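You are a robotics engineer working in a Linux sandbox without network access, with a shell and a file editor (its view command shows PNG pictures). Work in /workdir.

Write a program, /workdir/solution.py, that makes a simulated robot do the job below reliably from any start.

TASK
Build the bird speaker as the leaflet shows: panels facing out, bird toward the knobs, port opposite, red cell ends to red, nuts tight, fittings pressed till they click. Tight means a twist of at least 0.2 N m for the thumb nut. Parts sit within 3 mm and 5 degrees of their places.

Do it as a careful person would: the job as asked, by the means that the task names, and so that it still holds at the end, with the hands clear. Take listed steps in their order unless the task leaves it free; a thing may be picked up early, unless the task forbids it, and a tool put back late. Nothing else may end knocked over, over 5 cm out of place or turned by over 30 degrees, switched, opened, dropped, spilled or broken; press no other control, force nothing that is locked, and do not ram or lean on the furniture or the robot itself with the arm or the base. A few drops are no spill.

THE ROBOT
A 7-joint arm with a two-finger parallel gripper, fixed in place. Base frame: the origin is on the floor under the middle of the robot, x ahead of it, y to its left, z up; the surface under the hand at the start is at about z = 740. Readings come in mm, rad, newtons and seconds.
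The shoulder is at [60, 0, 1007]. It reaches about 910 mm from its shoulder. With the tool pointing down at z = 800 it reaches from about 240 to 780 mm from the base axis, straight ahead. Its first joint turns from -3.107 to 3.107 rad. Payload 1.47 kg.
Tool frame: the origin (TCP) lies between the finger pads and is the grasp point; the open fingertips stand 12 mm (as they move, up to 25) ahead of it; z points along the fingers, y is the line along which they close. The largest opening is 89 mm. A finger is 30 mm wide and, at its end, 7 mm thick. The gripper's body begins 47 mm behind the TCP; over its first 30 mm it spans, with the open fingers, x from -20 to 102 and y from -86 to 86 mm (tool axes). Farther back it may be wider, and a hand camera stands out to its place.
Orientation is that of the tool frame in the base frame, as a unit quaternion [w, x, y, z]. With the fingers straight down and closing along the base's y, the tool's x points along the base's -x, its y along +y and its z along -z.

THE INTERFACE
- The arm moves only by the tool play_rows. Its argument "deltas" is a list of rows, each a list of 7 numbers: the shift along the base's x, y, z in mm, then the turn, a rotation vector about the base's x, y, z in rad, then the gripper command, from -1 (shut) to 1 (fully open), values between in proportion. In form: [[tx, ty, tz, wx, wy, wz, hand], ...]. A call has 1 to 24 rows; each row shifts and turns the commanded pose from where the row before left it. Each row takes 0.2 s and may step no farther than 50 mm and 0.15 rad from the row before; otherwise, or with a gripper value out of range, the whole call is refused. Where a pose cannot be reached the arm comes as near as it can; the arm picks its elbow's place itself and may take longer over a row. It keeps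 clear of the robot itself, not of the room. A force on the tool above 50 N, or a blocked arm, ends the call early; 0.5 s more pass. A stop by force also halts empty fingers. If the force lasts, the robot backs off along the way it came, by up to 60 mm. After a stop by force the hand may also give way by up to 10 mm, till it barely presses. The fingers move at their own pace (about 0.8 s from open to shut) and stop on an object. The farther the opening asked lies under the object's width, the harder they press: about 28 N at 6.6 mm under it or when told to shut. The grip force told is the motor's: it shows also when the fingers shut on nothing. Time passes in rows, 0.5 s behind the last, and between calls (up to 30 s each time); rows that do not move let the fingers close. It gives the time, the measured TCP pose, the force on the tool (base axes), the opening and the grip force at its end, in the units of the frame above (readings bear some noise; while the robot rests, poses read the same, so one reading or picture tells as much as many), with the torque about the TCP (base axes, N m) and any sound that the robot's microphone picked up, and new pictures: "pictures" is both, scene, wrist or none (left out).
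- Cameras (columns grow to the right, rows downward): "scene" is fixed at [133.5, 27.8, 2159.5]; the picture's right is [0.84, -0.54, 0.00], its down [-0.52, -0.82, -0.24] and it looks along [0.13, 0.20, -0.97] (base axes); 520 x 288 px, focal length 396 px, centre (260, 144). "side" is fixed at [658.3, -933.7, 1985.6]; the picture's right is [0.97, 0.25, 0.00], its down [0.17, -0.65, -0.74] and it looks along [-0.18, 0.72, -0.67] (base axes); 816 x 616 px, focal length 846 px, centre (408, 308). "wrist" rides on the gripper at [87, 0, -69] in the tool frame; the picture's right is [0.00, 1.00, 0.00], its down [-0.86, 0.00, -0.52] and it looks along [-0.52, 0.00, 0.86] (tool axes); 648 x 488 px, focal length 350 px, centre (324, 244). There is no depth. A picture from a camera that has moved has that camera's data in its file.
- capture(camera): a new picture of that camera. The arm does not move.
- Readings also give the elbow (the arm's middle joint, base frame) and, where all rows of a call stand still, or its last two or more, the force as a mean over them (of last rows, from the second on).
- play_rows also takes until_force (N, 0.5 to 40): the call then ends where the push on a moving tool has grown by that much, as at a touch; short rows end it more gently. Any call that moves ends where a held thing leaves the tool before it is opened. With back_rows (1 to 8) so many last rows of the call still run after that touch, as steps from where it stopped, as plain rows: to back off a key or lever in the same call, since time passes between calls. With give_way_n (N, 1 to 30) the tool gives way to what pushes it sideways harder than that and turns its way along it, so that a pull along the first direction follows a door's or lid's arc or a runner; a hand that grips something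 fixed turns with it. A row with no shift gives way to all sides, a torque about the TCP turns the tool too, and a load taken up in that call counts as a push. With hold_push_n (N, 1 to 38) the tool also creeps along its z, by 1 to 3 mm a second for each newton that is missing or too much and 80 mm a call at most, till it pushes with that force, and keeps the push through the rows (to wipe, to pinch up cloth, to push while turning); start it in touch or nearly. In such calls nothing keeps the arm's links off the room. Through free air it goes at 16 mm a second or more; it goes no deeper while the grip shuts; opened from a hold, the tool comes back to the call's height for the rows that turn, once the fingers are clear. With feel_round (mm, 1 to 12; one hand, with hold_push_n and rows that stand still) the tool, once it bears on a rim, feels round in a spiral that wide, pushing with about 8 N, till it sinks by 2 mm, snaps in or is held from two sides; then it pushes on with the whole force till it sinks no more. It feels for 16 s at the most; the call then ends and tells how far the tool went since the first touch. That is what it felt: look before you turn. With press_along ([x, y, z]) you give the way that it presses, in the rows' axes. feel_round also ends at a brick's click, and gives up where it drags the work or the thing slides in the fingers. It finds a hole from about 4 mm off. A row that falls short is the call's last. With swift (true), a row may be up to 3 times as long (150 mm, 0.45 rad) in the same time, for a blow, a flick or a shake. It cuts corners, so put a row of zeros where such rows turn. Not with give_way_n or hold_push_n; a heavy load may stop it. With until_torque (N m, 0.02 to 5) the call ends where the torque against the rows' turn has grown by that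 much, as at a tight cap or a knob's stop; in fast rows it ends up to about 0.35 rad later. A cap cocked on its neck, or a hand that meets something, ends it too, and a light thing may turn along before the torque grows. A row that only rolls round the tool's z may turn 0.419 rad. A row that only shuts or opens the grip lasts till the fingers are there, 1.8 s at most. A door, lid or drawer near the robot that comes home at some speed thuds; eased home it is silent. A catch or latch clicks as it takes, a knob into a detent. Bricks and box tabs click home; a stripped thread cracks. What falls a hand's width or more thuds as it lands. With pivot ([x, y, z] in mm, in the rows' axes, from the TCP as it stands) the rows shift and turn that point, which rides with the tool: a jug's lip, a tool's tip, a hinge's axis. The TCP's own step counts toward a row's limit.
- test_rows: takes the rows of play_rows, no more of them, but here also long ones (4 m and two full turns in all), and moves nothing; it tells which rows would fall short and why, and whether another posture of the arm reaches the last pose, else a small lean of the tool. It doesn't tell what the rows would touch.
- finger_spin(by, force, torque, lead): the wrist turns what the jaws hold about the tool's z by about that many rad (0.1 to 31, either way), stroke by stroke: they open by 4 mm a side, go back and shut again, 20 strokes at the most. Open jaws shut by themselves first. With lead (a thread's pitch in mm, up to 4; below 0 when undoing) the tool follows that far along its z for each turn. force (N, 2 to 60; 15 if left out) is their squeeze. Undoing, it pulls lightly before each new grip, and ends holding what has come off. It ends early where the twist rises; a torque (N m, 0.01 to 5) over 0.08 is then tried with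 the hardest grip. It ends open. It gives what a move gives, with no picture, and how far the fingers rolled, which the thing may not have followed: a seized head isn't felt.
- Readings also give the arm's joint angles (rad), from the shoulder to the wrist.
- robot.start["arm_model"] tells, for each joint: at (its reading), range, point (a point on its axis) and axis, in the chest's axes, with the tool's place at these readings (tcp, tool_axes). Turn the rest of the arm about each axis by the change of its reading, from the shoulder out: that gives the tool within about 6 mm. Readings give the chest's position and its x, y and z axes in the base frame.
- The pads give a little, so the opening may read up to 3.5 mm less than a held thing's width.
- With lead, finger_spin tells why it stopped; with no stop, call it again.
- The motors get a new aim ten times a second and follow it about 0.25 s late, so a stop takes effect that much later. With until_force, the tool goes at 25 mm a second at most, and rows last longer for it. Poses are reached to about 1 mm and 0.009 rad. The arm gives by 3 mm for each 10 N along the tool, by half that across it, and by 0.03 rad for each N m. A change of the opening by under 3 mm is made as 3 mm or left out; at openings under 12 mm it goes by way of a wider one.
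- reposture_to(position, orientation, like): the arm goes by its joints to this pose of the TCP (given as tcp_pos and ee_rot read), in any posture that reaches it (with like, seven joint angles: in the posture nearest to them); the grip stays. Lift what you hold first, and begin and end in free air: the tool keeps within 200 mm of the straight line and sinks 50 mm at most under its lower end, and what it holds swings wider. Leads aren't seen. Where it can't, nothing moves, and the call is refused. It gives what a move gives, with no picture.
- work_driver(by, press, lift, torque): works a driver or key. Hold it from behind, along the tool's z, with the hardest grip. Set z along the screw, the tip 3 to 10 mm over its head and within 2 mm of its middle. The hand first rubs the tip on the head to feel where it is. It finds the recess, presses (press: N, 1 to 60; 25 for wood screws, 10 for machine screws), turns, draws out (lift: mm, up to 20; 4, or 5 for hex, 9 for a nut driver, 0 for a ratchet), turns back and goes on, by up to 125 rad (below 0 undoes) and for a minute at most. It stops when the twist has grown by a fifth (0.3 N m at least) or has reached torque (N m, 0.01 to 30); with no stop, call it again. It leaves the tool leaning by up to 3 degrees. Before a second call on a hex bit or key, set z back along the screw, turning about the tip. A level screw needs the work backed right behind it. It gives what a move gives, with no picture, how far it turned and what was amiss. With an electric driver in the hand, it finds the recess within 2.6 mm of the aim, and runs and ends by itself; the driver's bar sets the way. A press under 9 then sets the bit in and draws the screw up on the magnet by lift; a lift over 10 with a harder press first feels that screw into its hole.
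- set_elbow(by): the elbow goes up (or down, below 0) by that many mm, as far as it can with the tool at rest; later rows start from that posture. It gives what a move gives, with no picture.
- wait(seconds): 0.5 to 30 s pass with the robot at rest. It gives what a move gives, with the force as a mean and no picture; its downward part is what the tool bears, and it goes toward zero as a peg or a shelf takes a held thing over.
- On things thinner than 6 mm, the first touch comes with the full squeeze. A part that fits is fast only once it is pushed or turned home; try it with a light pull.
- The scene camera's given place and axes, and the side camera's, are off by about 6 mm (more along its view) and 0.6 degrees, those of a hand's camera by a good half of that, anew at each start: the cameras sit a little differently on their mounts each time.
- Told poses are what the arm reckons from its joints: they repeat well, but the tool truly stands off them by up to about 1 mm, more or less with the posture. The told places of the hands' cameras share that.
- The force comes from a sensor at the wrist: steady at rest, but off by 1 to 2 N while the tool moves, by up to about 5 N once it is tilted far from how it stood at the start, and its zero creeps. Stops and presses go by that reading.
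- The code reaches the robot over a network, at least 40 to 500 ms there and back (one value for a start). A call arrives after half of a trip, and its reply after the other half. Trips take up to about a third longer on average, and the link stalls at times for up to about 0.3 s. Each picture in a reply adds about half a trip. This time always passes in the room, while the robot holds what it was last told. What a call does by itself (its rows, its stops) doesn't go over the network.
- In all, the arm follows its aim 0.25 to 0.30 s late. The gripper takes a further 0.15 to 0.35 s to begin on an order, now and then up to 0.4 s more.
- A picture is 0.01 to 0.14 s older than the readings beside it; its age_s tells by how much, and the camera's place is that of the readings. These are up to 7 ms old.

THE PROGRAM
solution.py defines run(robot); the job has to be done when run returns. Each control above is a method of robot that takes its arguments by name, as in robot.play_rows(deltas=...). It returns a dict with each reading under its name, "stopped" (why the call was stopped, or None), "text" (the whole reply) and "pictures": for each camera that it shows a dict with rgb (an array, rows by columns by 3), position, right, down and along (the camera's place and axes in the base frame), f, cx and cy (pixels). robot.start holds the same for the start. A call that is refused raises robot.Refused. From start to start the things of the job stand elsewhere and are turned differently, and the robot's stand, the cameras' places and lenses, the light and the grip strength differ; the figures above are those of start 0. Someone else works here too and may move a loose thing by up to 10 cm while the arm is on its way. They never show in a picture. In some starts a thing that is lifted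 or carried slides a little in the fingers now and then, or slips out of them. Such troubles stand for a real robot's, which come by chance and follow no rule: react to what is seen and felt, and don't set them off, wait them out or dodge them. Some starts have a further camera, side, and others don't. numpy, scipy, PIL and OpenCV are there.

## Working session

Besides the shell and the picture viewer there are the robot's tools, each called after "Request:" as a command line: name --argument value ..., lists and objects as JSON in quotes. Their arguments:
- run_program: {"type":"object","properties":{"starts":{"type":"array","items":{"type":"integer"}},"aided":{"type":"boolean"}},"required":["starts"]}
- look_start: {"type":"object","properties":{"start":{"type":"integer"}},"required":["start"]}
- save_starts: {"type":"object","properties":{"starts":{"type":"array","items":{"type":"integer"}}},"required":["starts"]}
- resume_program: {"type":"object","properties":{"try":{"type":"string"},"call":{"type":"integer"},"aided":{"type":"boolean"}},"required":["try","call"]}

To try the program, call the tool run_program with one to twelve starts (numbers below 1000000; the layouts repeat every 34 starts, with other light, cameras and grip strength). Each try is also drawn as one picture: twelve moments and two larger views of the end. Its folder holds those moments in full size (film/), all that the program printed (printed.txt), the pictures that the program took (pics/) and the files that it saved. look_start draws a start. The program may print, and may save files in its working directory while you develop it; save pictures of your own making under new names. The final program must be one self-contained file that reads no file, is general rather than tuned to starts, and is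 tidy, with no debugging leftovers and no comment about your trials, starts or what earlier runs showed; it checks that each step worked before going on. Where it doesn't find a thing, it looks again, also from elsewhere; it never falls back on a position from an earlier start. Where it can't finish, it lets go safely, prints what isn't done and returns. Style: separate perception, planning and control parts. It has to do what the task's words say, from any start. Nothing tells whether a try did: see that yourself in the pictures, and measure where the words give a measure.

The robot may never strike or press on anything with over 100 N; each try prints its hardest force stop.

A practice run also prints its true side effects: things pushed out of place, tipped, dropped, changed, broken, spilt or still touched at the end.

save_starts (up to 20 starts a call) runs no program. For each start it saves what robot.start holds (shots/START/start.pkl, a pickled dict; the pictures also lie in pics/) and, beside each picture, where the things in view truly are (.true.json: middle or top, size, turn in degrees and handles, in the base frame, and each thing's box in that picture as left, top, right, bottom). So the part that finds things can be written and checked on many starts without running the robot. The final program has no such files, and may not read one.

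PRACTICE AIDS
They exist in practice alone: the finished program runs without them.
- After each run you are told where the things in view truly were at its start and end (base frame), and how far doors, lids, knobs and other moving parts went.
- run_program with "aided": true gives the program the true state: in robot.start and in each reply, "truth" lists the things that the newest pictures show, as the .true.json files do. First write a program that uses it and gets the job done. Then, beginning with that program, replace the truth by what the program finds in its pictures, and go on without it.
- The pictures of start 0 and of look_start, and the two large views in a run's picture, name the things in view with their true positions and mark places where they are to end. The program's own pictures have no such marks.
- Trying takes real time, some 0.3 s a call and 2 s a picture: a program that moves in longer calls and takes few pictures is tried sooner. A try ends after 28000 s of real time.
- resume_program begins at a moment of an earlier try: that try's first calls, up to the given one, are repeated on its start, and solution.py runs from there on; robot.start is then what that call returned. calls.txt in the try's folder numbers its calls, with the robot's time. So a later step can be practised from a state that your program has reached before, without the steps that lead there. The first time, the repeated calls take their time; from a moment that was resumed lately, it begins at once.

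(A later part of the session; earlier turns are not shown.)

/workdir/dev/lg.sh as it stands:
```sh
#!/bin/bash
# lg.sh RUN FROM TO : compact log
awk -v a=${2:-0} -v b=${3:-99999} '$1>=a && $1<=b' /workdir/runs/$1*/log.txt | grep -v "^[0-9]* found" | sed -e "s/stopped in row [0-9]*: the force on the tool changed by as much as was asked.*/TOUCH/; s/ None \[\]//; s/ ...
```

Request:
run_program --starts '[4,5,10,14,15,16,17,18,19,1,2,3]' --aided true

```text
start 4: the program ran to its end; ended at 2434 s after 712 calls; force stops 0; side effects: none; picture: runs/041_start4/film.png
truly, at the start (base frame, mm): speaker plinth middle [252.0, 478.0, 809.0], turned -100.0 degrees; corner post middle [-76.0, 695.0, 796.0], turned -45.0 degrees; corner post middle [-26.0, 729.0, 796.0], turned 111.0 degrees; corner post middle [9.0, 610.0, 796.0], turned 45.0 degrees; corner post middle [52.0, 568.0, 796.0], turned -45.0 degrees; bird panel middle [16.0, 745.0, 793.0], turned -45.0 degrees; port panel middle [105.0, 663.0, 793.0], turned -45.0 degrees; rosette panel middle [80.0, 808.0, 793.0], turned -45.0 degrees; rosette panel middle [164.0, 723.0, 793.0], turned -45.0 degrees; top board middle [491.0, 342.0, 761.0], turned -50.0 degrees; small loudspeaker middle [594.0, 278.0, 764.0], turned -50.0 degrees; brass grille middle [538.0, 229.0, 752.0], turned -50.0 degrees; amplifier card middle [377.0, 302.0, 771.0], turned -50.0 degrees; battery cell middle [443.0, 249.0, 755.0], turned -50.0 degrees; wooden knob middle [490.0, 181.0, 754.0], turned -50.0 degrees; battery cell middle [417.0, 227.0, 755.0], turned -50.0 degrees
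truly, at the end (base frame, mm): speaker plinth middle [251.0, 477.0, 809.0], turned -100.0 degrees; corner post middle [320.0, 409.0, 809.0], turned 80.0 degrees; corner post middle [339.0, 519.0, 809.0], turned 170.0 degrees; corner post middle [209.0, 428.0, 809.0], turned -10.0 degrees; corner post middle [228.0, 539.0, 809.0], turned -100.0 degrees; bird panel middle [216.0, 484.0, 811.0], turned -100.0 degrees; port panel middle [331.0, 464.0, 811.0], turned 80.0 degrees; rosette panel middle [284.0, 532.0, 811.0], turned 170.0 degrees; rosette panel middle [264.0, 416.0, 811.0], turned -10.0 degrees; top board middle [274.0, 474.0, 864.0], turned 80.0 degrees; small loudspeaker middle [273.0, 474.0, 859.0], turned -15.0 degrees; brass grille middle [274.0, 474.0, 876.0], turned -89.0 degrees; amplifier card middle [237.0, 480.0, 790.0], turned -100.0 degrees; battery cell middle [304.0, 468.0, 776.0], turned -100.0 degrees; wooden knob middle [169.0, 451.0, 775.0], turned 144.0 degrees; battery cell middle [273.0, 474.0, 776.0], turned -100.0 degrees
Setback: the thumb nut is not where it was seen.
Setback: the thumb nut has left the fingers.
Setback: the thumb nut is not where it was seen.
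Setback: the thumb nut is not where it was seen.
Setback: the thumb nut is not where it was seen.
Setback: the thumb nut is not where it was seen.
Setback: the thumb nut is not where it was seen.
The bird speaker is built.
built 20

start 5: the program ran to its end; ended at 305 s after 96 calls; force stops 0; side effects: none; picture: runs/041_start5/film.png
truly, at the start (base frame, mm): speaker plinth middle [349.0, 526.0, 809.0], turned -59.0 degrees; corner post middle [-14.0, 716.0, 796.0], turned -51.0 degrees; corner post middle [80.0, 676.0, 796.0], turned 131.0 degrees; corner post middle [45.0, 719.0, 796.0], turned -167.0 degrees; corner post middle [100.0, 577.0, 796.0], turned -51.0 degrees; bird panel middle [82.0, 756.0, 793.0], turned -51.0 degrees; port panel middle [162.0, 666.0, 793.0], turned -51.0 degrees; rosette panel middle [151.0, 813.0, 793.0], turned -51.0 degrees; rosette panel middle [227.0, 720.0, 793.0], turned -51.0 degrees; top board middle [527.0, 361.0, 761.0], turned -50.0 degrees; small loudspeaker middle [629.0, 296.0, 764.0], turned -50.0 degrees; brass grille middle [573.0, 247.0, 752.0], turned -50.0 degrees; amplifier card middle [413.0, 322.0, 771.0], turned -50.0 degrees; battery cell middle [477.0, 268.0, 755.0], turned -51.0 degrees; wooden knob middle [524.0, 199.0, 754.0], turned -50.0 degrees; battery cell middle [451.0, 246.0, 755.0], turned -51.0 degrees
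truly, at the end (base frame, mm): speaker plinth middle [349.0, 526.0, 809.0], turned -59.0 degrees; corner post middle [-14.0, 716.0, 796.0], turned -51.0 degrees; corner post middle [80.0, 676.0, 796.0], turned 131.0 degrees; corner post middle [45.0, 719.0, 796.0], turned -167.0 degrees; corner post middle [100.0, 577.0, 796.0], turned -51.0 degrees; bird panel middle [82.0, 756.0, 793.0], turned -51.0 degrees; port panel middle [162.0, 666.0, 793.0], turned -51.0 degrees; rosette panel middle [151.0, 813.0, 793.0], turned -51.0 degrees; rosette panel middle [227.0, 720.0, 793.0], turned -51.0 degrees; top board middle [527.0, 361.0, 761.0], turned -50.0 degrees; small loudspeaker middle [629.0, 296.0, 764.0], turned -50.0 degrees; brass grille middle [573.0, 247.0, 752.0], turned -50.0 degrees; amplifier card middle [413.0, 322.0, 771.0], turned -50.0 degrees; battery cell middle [477.0, 268.0, 755.0], turned -51.0 degrees; wooden knob middle [524.0, 199.0, 754.0], turned -50.0 degrees; battery cell middle [451.0, 246.0, 755.0], turned -51.0 degrees
Setback: the arm was stopped: it fell short.
Setback: the arm was stopped: it fell short.
Setback: the arm was stopped: it fell short.
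Setback: the arm was stopped: it fell short.
Setback: the arm was stopped: it fell short.
Setback: the arm was stopped: it fell short.
Setback: the arm was stopped: it fell short.
Setback: the arm was stopped: it fell short.
Setback: the arm was stopped: it fell short.
Setback: the arm was stopped: it fell short.
Setback: the arm was stopped: it fell short.
Setback: the arm was stopped: it fell short.
Not done: cell, cell, amplifier card, post, post, post, post, port panel, bird panel, rosette panel, rosette panel, top board, thumb nut, thumb nut, thumb nut, thumb nut, loudspeaker, grille, knob, knob.
built 0

start 10: the program ran to its end; ended at 2065 s after 645 calls; force stops 0; side effects: none; picture: runs/041_start10/film.png
truly, at the start (base frame, mm): speaker plinth middle [415.0, 443.0, 809.0], turned -116.0 degrees; corner post middle [84.0, 676.0, 796.0], turned -48.0 degrees; corner post middle [124.0, 631.0, 796.0], turned 42.0 degrees; corner post middle [210.0, 616.0, 796.0], turned -151.0 degrees; corner post middle [205.0, 542.0, 796.0], turned -48.0 degrees; bird panel middle [178.0, 720.0, 793.0], turned -48.0 degrees; port panel middle [262.0, 635.0, 793.0], turned -48.0 degrees; rosette panel middle [244.0, 781.0, 793.0], turned -48.0 degrees; rosette panel middle [325.0, 692.0, 793.0], turned -48.0 degrees; top board middle [660.0, 296.0, 761.0], turned -48.0 degrees; small loudspeaker middle [764.0, 236.0, 764.0], turned -48.0 degrees; brass grille middle [711.0, 184.0, 752.0], turned -48.0 degrees; amplifier card middle [547.0, 252.0, 771.0], turned -48.0 degrees; battery cell middle [614.0, 201.0, 755.0], turned -48.0 degrees; wooden knob middle [664.0, 134.0, 754.0], turned -48.0 degrees; battery cell middle [589.0, 178.0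, 755.0], turned -48.0 degrees
truly, at the end (base frame, mm): speaker plinth middle [415.0, 442.0, 809.0], turned -117.0 degrees; corner post middle [511.0, 457.0, 809.0], turned 153.0 degrees; corner post middle [360.0, 407.0, 809.0], turned -27.0 degrees; corner post middle [461.0, 356.0, 809.0], turned 63.0 degrees; corner post middle [411.0, 507.0, 809.0], turned -117.0 degrees; bird panel middle [383.0, 458.0, 811.0], turned -117.0 degrees; port panel middle [488.0, 406.0, 811.0], turned 63.0 degrees; rosette panel middle [462.0, 485.0, 811.0], turned 153.0 degrees; rosette panel middle [409.0, 380.0, 811.0], turned -27.0 degrees; top board middle [436.0, 433.0, 864.0], turned 63.0 degrees; small loudspeaker middle [436.0, 432.0, 859.0], turned 1.0 degrees; brass grille middle [436.0, 433.0, 876.0], turned 47.0 degrees; amplifier card middle [403.0, 448.0, 790.0], turned -116.0 degrees; battery cell middle [463.0, 418.0, 776.0], turned -116.0 degrees; wooden knob middle [329.0, 441.0, 775.0], turned 121.0 degrees; battery cell middle [435.0, 432.0, 776.0], turned -117.0 degrees
Setback: the arm was stopped: stopped in row 4: the held thing left the tool; the commanded pose is now the measured one.
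The bird speaker is built.
built 20

start 14: the program ran to its end; ended at 2110 s after 853 calls; force stops 0; side effects: none; picture: runs/041_start14/film.png
truly, at the start (base frame, mm): speaker plinth middle [301.0, 482.0, 809.0], turned 116.0 degrees; corner post middle [-27.0, 681.0, 796.0], turned -44.0 degrees; corner post middle [16.0, 639.0, 796.0], turned 46.0 degrees; corner post middle [60.0, 672.0, 796.0], turned -88.0 degrees; corner post middle [103.0, 556.0, 796.0], turned -44.0 degrees; bird panel middle [64.0, 732.0, 793.0], turned -44.0 degrees; port panel middle [154.0, 653.0, 793.0], turned -44.0 degrees; rosette panel middle [126.0, 797.0, 793.0], turned -44.0 degrees; rosette panel middle [213.0, 714.0, 793.0], turned -44.0 degrees; top board middle [503.0, 362.0, 761.0], turned -41.0 degrees; small loudspeaker middle [614.0, 314.0, 764.0], turned -41.0 degrees; brass grille middle [566.0, 257.0, 752.0], turned -41.0 degrees; amplifier card middle [396.0, 306.0, 771.0], turned -41.0 degrees; battery cell middle [469.0, 263.0, 755.0], turned -41.0 degrees; wooden knob middle [526.0, 202.0, 754.0], turned -41.0 degrees; battery cell middle [446.0, 237.0, 755.0], turned -41.0 degrees
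truly, at the end (base frame, mm): speaker plinth middle [301.0, 482.0, 809.0], turned 116.0 degrees; corner post middle [-27.0, 681.0, 796.0], turned -44.0 degrees; corner post middle [16.0, 639.0, 796.0], turned 46.0 degrees; corner post middle [60.0, 672.0, 796.0], turned -88.0 degrees; corner post middle [103.0, 556.0, 796.0], turned -44.0 degrees; bird panel middle [64.0, 732.0, 793.0], turned -44.0 degrees; port panel middle [154.0, 653.0, 793.0], turned -44.0 degrees; rosette panel middle [126.0, 797.0, 793.0], turned -44.0 degrees; rosette panel middle [213.0, 714.0, 793.0], turned -44.0 degrees; top board middle [493.0, 357.0, 761.0], turned -40.0 degrees; small loudspeaker middle [605.0, 312.0, 764.0], turned -40.0 degrees; brass grille middle [559.0, 254.0, 752.0], turned -40.0 degrees; amplifier card middle [300.0, 343.0, 746.0], turned 55.0 degrees; battery cell middle [253.0, 458.0, 776.0], turned 116.0 degrees; wooden knob middle [520.0, 198.0, 754.0], turned -40.0 degrees; battery cell middle [281.0, 472.0, 776.0], turned 116.0 degrees
Setback: the amplifier card does not go in.
Setback: the amplifier card does not go in.
Setback: the amplifier card does not go in.
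Setback: the amplifier card does not go in.
Setback: the amplifier card does not go in.
Setback: the amplifier card does not go in.
Setback: the amplifier card does not go in.
Setback: the amplifier card does not go in.
Setback: the fittings tray is not where it was seen.
Setback: the fittings tray is not where it was seen.
Setback: the fittings tray is not where it was seen.
Setback: the amplifier card does not go in.
Setback: the amplifier card does not go in.
Not done: amplifier card, post, post, post, post, port panel, bird panel, rosette panel, rosette panel, top board, thumb nut, thumb nut, thumb nut, thumb nut, loudspeaker, grille, knob, knob.
built 2

start 15: the program ran to its end; ended at 2218 s after 656 calls; force stops 0; side effects: none; picture: runs/041_start15/film.png
truly, at the start (base frame, mm): speaker plinth middle [302.0, 471.0, 809.0], turned -61.0 degrees; corner post middle [-5.0, 695.0, 796.0], turned -45.0 degrees; corner post middle [112.0, 794.0, 796.0], turned 122.0 degrees; corner post middle [90.0, 677.0, 796.0], turned -48.0 degrees; corner post middle [122.0, 568.0, 796.0], turned -45.0 degrees; bird panel middle [87.0, 745.0, 793.0], turned -45.0 degrees; port panel middle [175.0, 663.0, 793.0], turned -45.0 degrees; rosette panel middle [150.0, 808.0, 793.0], turned -45.0 degrees; rosette panel middle [235.0, 723.0, 793.0], turned -45.0 degrees; top board middle [551.0, 335.0, 761.0], turned -38.0 degrees; small loudspeaker middle [665.0, 292.0, 764.0], turned -38.0 degrees; brass grille middle [620.0, 233.0, 752.0], turned -38.0 degrees; amplifier card middle [448.0, 273.0, 771.0], turned -38.0 degrees; battery cell middle [522.0, 233.0, 755.0], turned -38.0 degrees; wooden knob middle [583.0, 176.0, 754.0], turned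 -38.0 degrees; battery cell middle [501.0, 207.0, 755.0], turned -38.0 degrees
truly, at the end (base frame, mm): speaker plinth middle [302.0, 471.0, 809.0], turned -62.0 degrees; corner post middle [399.0, 459.0, 809.0], turned 119.0 degrees; corner post middle [346.0, 558.0, 809.0], turned -151.0 degrees; corner post middle [300.0, 406.0, 809.0], turned 28.0 degrees; corner post middle [247.0, 504.0, 809.0], turned -62.0 degrees; bird panel middle [271.0, 453.0, 811.0], turned -62.0 degrees; port panel middle [374.0, 509.0, 811.0], turned 118.0 degrees; rosette panel middle [295.0, 533.0, 811.0], turned -152.0 degrees; rosette panel middle [351.0, 430.0, 811.0], turned 29.0 degrees; top board middle [323.0, 482.0, 864.0], turned 29.0 degrees; small loudspeaker middle [323.0, 482.0, 859.0], turned -10.0 degrees; brass grille middle [323.0, 482.0, 876.0], turned 54.0 degrees; amplifier card middle [290.0, 464.0, 790.0], turned -61.0 degrees; battery cell middle [349.0, 496.0, 776.0], turned -62.0 degrees; wooden knob middle [254.0, 399.0, 775.0], turned -177.0 degrees; battery cell middle [322.0, 481.0, 776.0], turned -62.0 degrees
The bird speaker is built.
built 20

start 16: the program ran to its end; ended at 2142 s after 618 calls; force stops 0; side effects: none; picture: runs/041_start16/film.png
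truly, at the start (base frame, mm): speaker plinth middle [428.0, 468.0, 809.0], turned -148.0 degrees; corner post middle [52.0, 633.0, 796.0], turned -48.0 degrees; corner post middle [104.0, 641.0, 796.0], turned -131.0 degrees; corner post middle [195.0, 562.0, 796.0], turned 165.0 degrees; corner post middle [173.0, 500.0, 796.0], turned -48.0 degrees; bird panel middle [146.0, 678.0, 793.0], turned -48.0 degrees; port panel middle [231.0, 593.0, 793.0], turned -48.0 degrees; rosette panel middle [212.0, 739.0, 793.0], turned -48.0 degrees; rosette panel middle [293.0, 650.0, 793.0], turned -48.0 degrees; top board middle [643.0, 259.0, 761.0], turned -51.0 degrees; small loudspeaker middle [744.0, 192.0, 764.0], turned -51.0 degrees; brass grille middle [688.0, 144.0, 752.0], turned -51.0 degrees; amplifier card middle [528.0, 222.0, 771.0], turned -51.0 degrees; battery cell middle [592.0, 167.0, 755.0], turned -51.0 degrees; wooden knob middle [638.0, 97.0, 754.0], turned -51.0 degrees; battery cell middle [566.0, 146.0, 755.0], turned -51.0 degrees
truly, at the end (base frame, mm): speaker plinth middle [427.0, 468.0, 809.0], turned -149.0 degrees; corner post middle [421.0, 371.0, 809.0], turned 31.0 degrees; corner post middle [458.0, 525.0, 809.0], turned -148.0 degrees; corner post middle [517.0, 430.0, 809.0], turned 121.0 degrees; corner post middle [363.0, 467.0, 809.0], turned -59.0 degrees; bird panel middle [409.0, 499.0, 811.0], turned -148.0 degrees; port panel middle [470.0, 399.0, 811.0], turned 31.0 degrees; rosette panel middle [489.0, 479.0, 811.0], turned 122.0 degrees; rosette panel middle [390.0, 417.0, 811.0], turned -59.0 degrees; top board middle [440.0, 448.0, 864.0], turned 31.0 degrees; small loudspeaker middle [439.0, 448.0, 859.0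], turned -3.0 degrees; brass grille middle [440.0, 448.0, 876.0], turned 22.0 degrees; amplifier card middle [420.0, 480.0, 790.0], turned -148.0 degrees; battery cell middle [455.0, 422.0, 776.0], turned -148.0 degrees; wooden knob middle [353.0, 512.0, 775.0], turned 91.0 degrees; battery cell middle [439.0, 449.0, 776.0], turned -148.0 degrees
Setback: the post has left the fingers.
Setback: the grille is not where it was seen.
The bird speaker is built.
built 20

start 17: the program ran to its end; ended at 2162 s after 656 calls; force stops 0; side effects: none; picture: runs/041_start17/film.png
truly, at the start (base frame, mm): speaker plinth middle [250.0, 453.0, 809.0], turned -62.0 degrees; corner post middle [-40.0, 653.0, 796.0], turned -42.0 degrees; corner post middle [7.0, 679.0, 796.0], turned 110.0 degrees; corner post middle [49.0, 572.0, 796.0], turned 48.0 degrees; corner post middle [93.0, 532.0, 796.0], turned -42.0 degrees; bird panel middle [50.0, 707.0, 793.0], turned -42.0 degrees; port panel middle [142.0, 630.0, 793.0], turned -42.0 degrees; rosette panel middle [110.0, 773.0, 793.0], turned -42.0 degrees; rosette panel middle [199.0, 693.0, 793.0], turned -42.0 degrees; top board middle [496.0, 337.0, 761.0], turned -44.0 degrees; small loudspeaker middle [604.0, 283.0, 764.0], turned -44.0 degrees; brass grille middle [554.0, 229.0, 752.0], turned -44.0 degrees; amplifier card middle [387.0, 286.0, 771.0], turned -44.0 degrees; battery cell middle [457.0, 239.0, 755.0], turned -44.0 degrees; wooden knob middle [511.0, 176.0, 754.0], turned -44.0 degrees; battery cell middle [433.0, 215.0, 755.0], turned -44.0 degrees
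truly, at the end (base frame, mm): speaker plinth middle [250.0, 452.0, 809.0], turned -62.0 degrees; corner post middle [346.0, 441.0, 809.0], turned 118.0 degrees; corner post middle [293.0, 540.0, 809.0], turned -152.0 degrees; corner post middle [195.0, 487.0, 809.0], turned -61.0 degrees; corner post middle [247.0, 388.0, 809.0], turned 28.0 degrees; bird panel middle [219.0, 436.0, 811.0], turned -62.0 degrees; port panel middle [322.0, 491.0, 811.0], turned 118.0 degrees; rosette panel middle [243.0, 516.0, 811.0], turned -152.0 degrees; rosette panel middle [298.0, 412.0, 811.0], turned 28.0 degrees; top board middle [271.0, 463.0, 864.0], turned 29.0 degrees; small loudspeaker middle [271.0, 464.0, 859.0], turned -16.0 degrees; brass grille middle [271.0, 463.0, 876.0], turned 59.0 degrees; amplifier card middle [238.0, 446.0, 790.0], turned -61.0 degrees; battery cell middle [297.0, 478.0, 776.0], turned -61.0 degrees; wooden knob middle [163.0, 451.0, 775.0], turned -165.0 degrees; battery cell middle [270.0, 463.0, 776.0], turned -61.0 degrees
Setback: the case tray is not to be made out.
The bird speaker is built.
built 20

start 18: the program ran to its end; ended at 2420 s after 685 calls; force stops 0; side effects: none; picture: runs/041_start18/film.png
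truly, at the start (base frame, mm): speaker plinth middle [350.0, 524.0, 809.0], turned 128.0 degrees; corner post middle [-5.0, 695.0, 796.0], turned -45.0 degrees; corner post middle [42.0, 730.0, 796.0], turned 80.0 degrees; corner post middle [80.0, 610.0, 796.0], turned 45.0 degrees; corner post middle [122.0, 568.0, 796.0], turned -45.0 degrees; bird panel middle [87.0, 745.0, 793.0], turned -45.0 degrees; port panel middle [175.0, 663.0, 793.0], turned -45.0 degrees; rosette panel middle [150.0, 808.0, 793.0], turned -45.0 degrees; rosette panel middle [235.0, 723.0, 793.0], turned -45.0 degrees; top board middle [564.0, 346.0, 761.0], turned -38.0 degrees; small loudspeaker middle [677.0, 303.0, 764.0], turned -38.0 degrees; brass grille middle [633.0, 244.0, 752.0], turned -38.0 degrees; amplifier card middle [460.0, 284.0, 771.0], turned -38.0 degrees; battery cell middle [535.0, 244.0, 755.0], turned -38.0 degrees; wooden knob middle [595.0, 187.0, 754.0], turned -38.0 degrees; battery cell middle [514.0, 218.0, 755.0], turned -38.0 degrees
truly, at the end (base frame, mm): speaker plinth middle [350.0, 524.0, 809.0], turned 128.0 degrees; corner post middle [254.0, 519.0, 809.0], turned -52.0 degrees; corner post middle [322.0, 431.0, 809.0], turned 38.0 degrees; corner post middle [342.0, 588.0, 809.0], turned -142.0 degrees; corner post middle [411.0, 499.0, 809.0], turned 128.0 degrees; bird panel middle [379.0, 546.0, 811.0], turned 128.0 degrees; port panel middle [287.0, 474.0, 811.0], turned -52.0 degrees; rosette panel middle [368.0, 463.0, 811.0], turned 37.0 degrees; rosette panel middle [296.0, 555.0, 811.0], turned -142.0 degrees; top board middle [332.0, 509.0, 864.0], turned 38.0 degrees; small loudspeaker middle [332.0, 509.0, 859.0], turned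 0.0 degrees; brass grille middle [332.0, 509.0, 876.0], turned 61.0 degrees; amplifier card middle [361.0, 532.0, 790.0], turned 128.0 degrees; battery cell middle [308.0, 491.0, 776.0], turned 128.0 degrees; wooden knob middle [435.0, 539.0, 775.0], turned 28.0 degrees; battery cell middle [333.0, 510.0, 776.0], turned 128.0 degrees
The bird speaker is built.
built 20

start 19: the program ran to its end; ended at 1960 s after 617 calls; force stops 0; side effects: none; picture: runs/041_start19/film.png
truly, at the start (base frame, mm): speaker plinth middle [417.0, 368.0, 809.0], turned 152.0 degrees; corner post middle [46.0, 532.0, 796.0], turned -44.0 degrees; corner post middle [104.0, 564.0, 796.0], turned -48.0 degrees; corner post middle [174.0, 472.0, 796.0], turned -46.0 degrees; corner post middle [175.0, 407.0, 796.0], turned -44.0 degrees; bird panel middle [137.0, 583.0, 793.0], turned -44.0 degrees; port panel middle [227.0, 504.0, 793.0], turned -44.0 degrees; rosette panel middle [199.0, 648.0, 793.0], turned -44.0 degrees; rosette panel middle [286.0, 564.0, 793.0], turned -44.0 degrees; top board middle [630.0, 187.0, 761.0], turned -44.0 degrees; small loudspeaker middle [738.0, 134.0, 764.0], turned -44.0 degrees; brass grille middle [688.0, 79.0, 752.0], turned -44.0 degrees; amplifier card middle [521.0, 136.0, 771.0], turned -44.0 degrees; battery cell middle [591.0, 89.0, 755.0], turned -44.0 degrees; wooden knob middle [645.0, 26.0, 754.0], turned -44.0 degrees; battery cell middle [567.0, 65.0, 755.0], turned -44.0 degrees
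truly, at the end (base frame, mm): speaker plinth middle [416.0, 368.0, 809.0], turned 152.0 degrees; corner post middle [329.0, 325.0, 809.0], turned -28.0 degrees; corner post middle [428.0, 271.0, 809.0], turned 61.0 degrees; corner post middle [481.0, 370.0, 809.0], turned 152.0 degrees; corner post middle [383.0, 423.0, 809.0], turned -119.0 degrees; bird panel middle [434.0, 399.0, 811.0], turned 152.0 degrees; port panel middle [378.0, 296.0, 811.0], turned -28.0 degrees; rosette panel middle [354.0, 375.0, 811.0], turned -118.0 degrees; rosette panel middle [457.0, 320.0, 811.0], turned 62.0 degrees; top board middle [405.0, 348.0, 864.0], turned 62.0 degrees; small loudspeaker middle [405.0, 347.0, 859.0], turned -29.0 degrees; brass grille middle [405.0, 348.0, 876.0], turned 47.0 degrees; amplifier card middle [423.0, 380.0, 790.0], turned 152.0 degrees; battery cell middle [391.0, 321.0, 776.0], turned 151.0 degrees; wooden knob middle [488.0, 416.0, 775.0], turned 78.0 degrees; battery cell middle [405.0, 348.0, 776.0], turned 152.0 degrees
The bird speaker is built.
built 20

start 1: the program ran to its end; ended at 2160 s after 609 calls; force stops 0; side effects: none; picture: runs/041_start1/film.png
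truly, at the start (base frame, mm): speaker plinth middle [237.0, 409.0, 809.0], turned -53.0 degrees; corner post middle [-97.0, 618.0, 796.0], turned -43.0 degrees; corner post middle [-54.0, 576.0, 796.0], turned 47.0 degrees; corner post middle [2.0, 589.0, 796.0], turned -45.0 degrees; corner post middle [34.0, 494.0, 796.0], turned -43.0 degrees; bird panel middle [-7.0, 670.0, 793.0], turned -43.0 degrees; port panel middle [84.0, 591.0, 793.0], turned -43.0 degrees; rosette panel middle [55.0, 735.0, 793.0], turned -43.0 degrees; rosette panel middle [142.0, 652.0, 793.0], turned -43.0 degrees; top board middle [474.0, 285.0, 761.0], turned -46.0 degrees; small loudspeaker middle [581.0, 228.0, 764.0], turned -46.0 degrees; brass grille middle [528.0, 175.0, 752.0], turned -46.0 degrees; amplifier card middle [363.0, 238.0, 771.0], turned -46.0 degrees; battery cell middle [432.0, 189.0, 755.0], turned -46.0 degrees; wooden knob middle [484.0, 124.0, 754.0], turned -46.0 degrees; battery cell middle [407.0, 165.0, 755.0], turned -46.0 degrees
truly, at the end (base frame, mm): speaker plinth middle [237.0, 409.0, 809.0], turned -52.0 degrees; corner post middle [334.0, 413.0, 809.0], turned 128.0 degrees; corner post middle [265.0, 502.0, 809.0], turned -142.0 degrees; corner post middle [246.0, 344.0, 809.0], turned 37.0 degrees; corner post middle [177.0, 433.0, 809.0], turned -52.0 degrees; bird panel middle [209.0, 387.0, 811.0], turned -52.0 degrees; port panel middle [302.0, 458.0, 811.0], turned 128.0 degrees; rosette panel middle [220.0, 469.0, 811.0], turned -142.0 degrees; rosette panel middle [292.0, 376.0, 811.0], turned 38.0 degrees; top board middle [256.0, 423.0, 864.0], turned 38.0 degrees; small loudspeaker middle [257.0, 423.0, 859.0], turned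 -9.0 degrees; brass grille middle [256.0, 423.0, 876.0], turned 67.0 degrees; amplifier card middle [226.0, 400.0, 790.0], turned -52.0 degrees; battery cell middle [279.0, 441.0, 776.0], turned -53.0 degrees; wooden knob middle [201.0, 330.0, 775.0], turned -174.0 degrees; battery cell middle [255.0, 422.0, 776.0], turned -52.0 degrees
The bird speaker is built.
built 20

start 2: the program ran to its end; ended at 260 s after 84 calls; force stops 0; side effects: none; picture: runs/041_start2/film.png
truly, at the start (base frame, mm): speaker plinth middle [447.0, 499.0, 809.0], turned -57.0 degrees; corner post middle [61.0, 711.0, 796.0], turned -44.0 degrees; corner post middle [104.0, 669.0, 796.0], turned 46.0 degrees; corner post middle [146.0, 628.0, 796.0], turned 46.0 degrees; corner post middle [189.0, 586.0, 796.0], turned -44.0 degrees; bird panel middle [152.0, 762.0, 793.0], turned -44.0 degrees; port panel middle [241.0, 682.0, 793.0], turned -44.0 degrees; rosette panel middle [214.0, 826.0, 793.0], turned -44.0 degrees; rosette panel middle [300.0, 742.0, 793.0], turned -44.0 degrees; top board middle [650.0, 335.0, 761.0], turned -48.0 degrees; small loudspeaker middle [754.0, 273.0, 764.0], turned -48.0 degrees; brass grille middle [700.0, 223.0, 752.0], turned -48.0 degrees; amplifier card middle [537.0, 292.0, 771.0], turned -48.0 degrees; battery cell middle [604.0, 240.0, 755.0], turned -49.0 degrees; wooden knob middle [653.0, 173.0, 754.0], turned -48.0 degrees; battery cell middle [578.0, 218.0, 755.0], turned -49.0 degrees
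truly, at the end (base frame, mm): speaker plinth middle [447.0, 499.0, 809.0], turned -57.0 degrees; corner post middle [61.0, 711.0, 796.0], turned -44.0 degrees; corner post middle [104.0, 669.0, 796.0], turned 46.0 degrees; corner post middle [146.0, 628.0, 796.0], turned 46.0 degrees; corner post middle [189.0, 586.0, 796.0], turned -44.0 degrees; bird panel middle [152.0, 762.0, 793.0], turned -44.0 degrees; port panel middle [241.0, 682.0, 793.0], turned -44.0 degrees; rosette panel middle [214.0, 826.0, 793.0], turned -44.0 degrees; rosette panel middle [300.0, 742.0, 793.0], turned -44.0 degrees; top board middle [650.0, 335.0, 761.0], turned -48.0 degrees; small loudspeaker middle [754.0, 273.0, 764.0], turned -48.0 degrees; brass grille middle [700.0, 223.0, 752.0], turned -48.0 degrees; amplifier card middle [537.0, 292.0, 771.0], turned -48.0 degrees; battery cell middle [604.0, 240.0, 755.0], turned -49.0 degrees; wooden knob middle [653.0, 173.0, 754.0], turned -48.0 degrees; battery cell middle [578.0, 218.0, 755.0], turned -49.0 degrees
Setback: the arm was stopped: it fell short.
Setback: the arm was stopped: it fell short.
Setback: the arm was stopped: it fell short.
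Setback: the arm was stopped: it fell short.
Setback: the arm was stopped: it fell short.
Setback: the arm was stopped: it fell short.
Setback: the arm was stopped: it fell short.
Setback: the arm was stopped: it fell short.
Setback: the arm was stopped: it fell short.
Setback: the arm was stopped: it fell short.
Setback: the arm was stopped: it fell short.
Setback: the arm was stopped: it fell short.
Not done: cell, cell, amplifier card, post, post, post, post, port panel, bird panel, rosette panel, rosette panel, top board, thumb nut, thumb nut, thumb nut, thumb nut, loudspeaker, grille, knob, knob.
built 0

start 3: the program ran to its end; ended at 2076 s after 589 calls; force stops 0; side effects: none; picture: runs/041_start3/film.png
truly, at the start (base frame, mm): speaker plinth middle [246.0, 407.0, 809.0], turned 95.0 degrees; corner post middle [-88.0, 616.0, 796.0], turned -42.0 degrees; corner post middle [-34.0, 650.0, 796.0], turned -17.0 degrees; corner post middle [16.0, 590.0, 796.0], turned 1.0 degrees; corner post middle [45.0, 495.0, 796.0], turned -42.0 degrees; bird panel middle [1.0, 670.0, 793.0], turned -42.0 degrees; port panel middle [93.0, 593.0, 793.0], turned -42.0 degrees; rosette panel middle [61.0, 736.0, 793.0], turned -42.0 degrees; rosette panel middle [150.0, 656.0, 793.0], turned -42.0 degrees; top board middle [493.0, 276.0, 761.0], turned -41.0 degrees; small loudspeaker middle [604.0, 228.0, 764.0], turned -41.0 degrees; brass grille middle [557.0, 171.0, 752.0], turned -41.0 degrees; amplifier card middle [387.0, 219.0, 771.0], turned -41.0 degrees; battery cell middle [459.0, 176.0, 755.0], turned -41.0 degrees; wooden knob middle [517.0, 116.0, 754.0], turned -41.0 degrees; battery cell middle [437.0, 150.0, 755.0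], turned -41.0 degrees
truly, at the end (base frame, mm): speaker plinth middle [245.0, 406.0, 809.0], turned 95.0 degrees; corner post middle [161.0, 455.0, 809.0], turned -85.0 degrees; corner post middle [171.0, 344.0, 809.0], turned 5.0 degrees; corner post middle [282.0, 354.0, 809.0], turned 95.0 degrees; corner post middle [273.0, 465.0, 809.0], turned -175.0 degrees; bird panel middle [281.0, 410.0, 811.0], turned 95.0 degrees; port panel middle [164.0, 400.0, 811.0], turned -85.0 degrees; rosette panel middle [227.0, 347.0, 811.0], turned 5.0 degrees; rosette panel middle [216.0, 463.0, 811.0], turned -175.0 degrees; top board middle [222.0, 405.0, 864.0], turned 95.0 degrees; small loudspeaker middle [222.0, 404.0, 859.0], turned -6.0 degrees; brass grille middle [222.0, 405.0, 876.0], turned 54.0 degrees; amplifier card middle [259.0, 407.0, 790.0], turned 95.0 degrees; battery cell middle [192.0, 402.0, 776.0], turned 95.0 degrees; wooden knob middle [325.0, 373.0, 775.0], turned 29.0 degrees; battery cell middle [223.0, 405.0, 776.0], turned 95.0 degrees
Setback: the thumb nut is not where it was seen.
The bird speaker is built.
built 20
```

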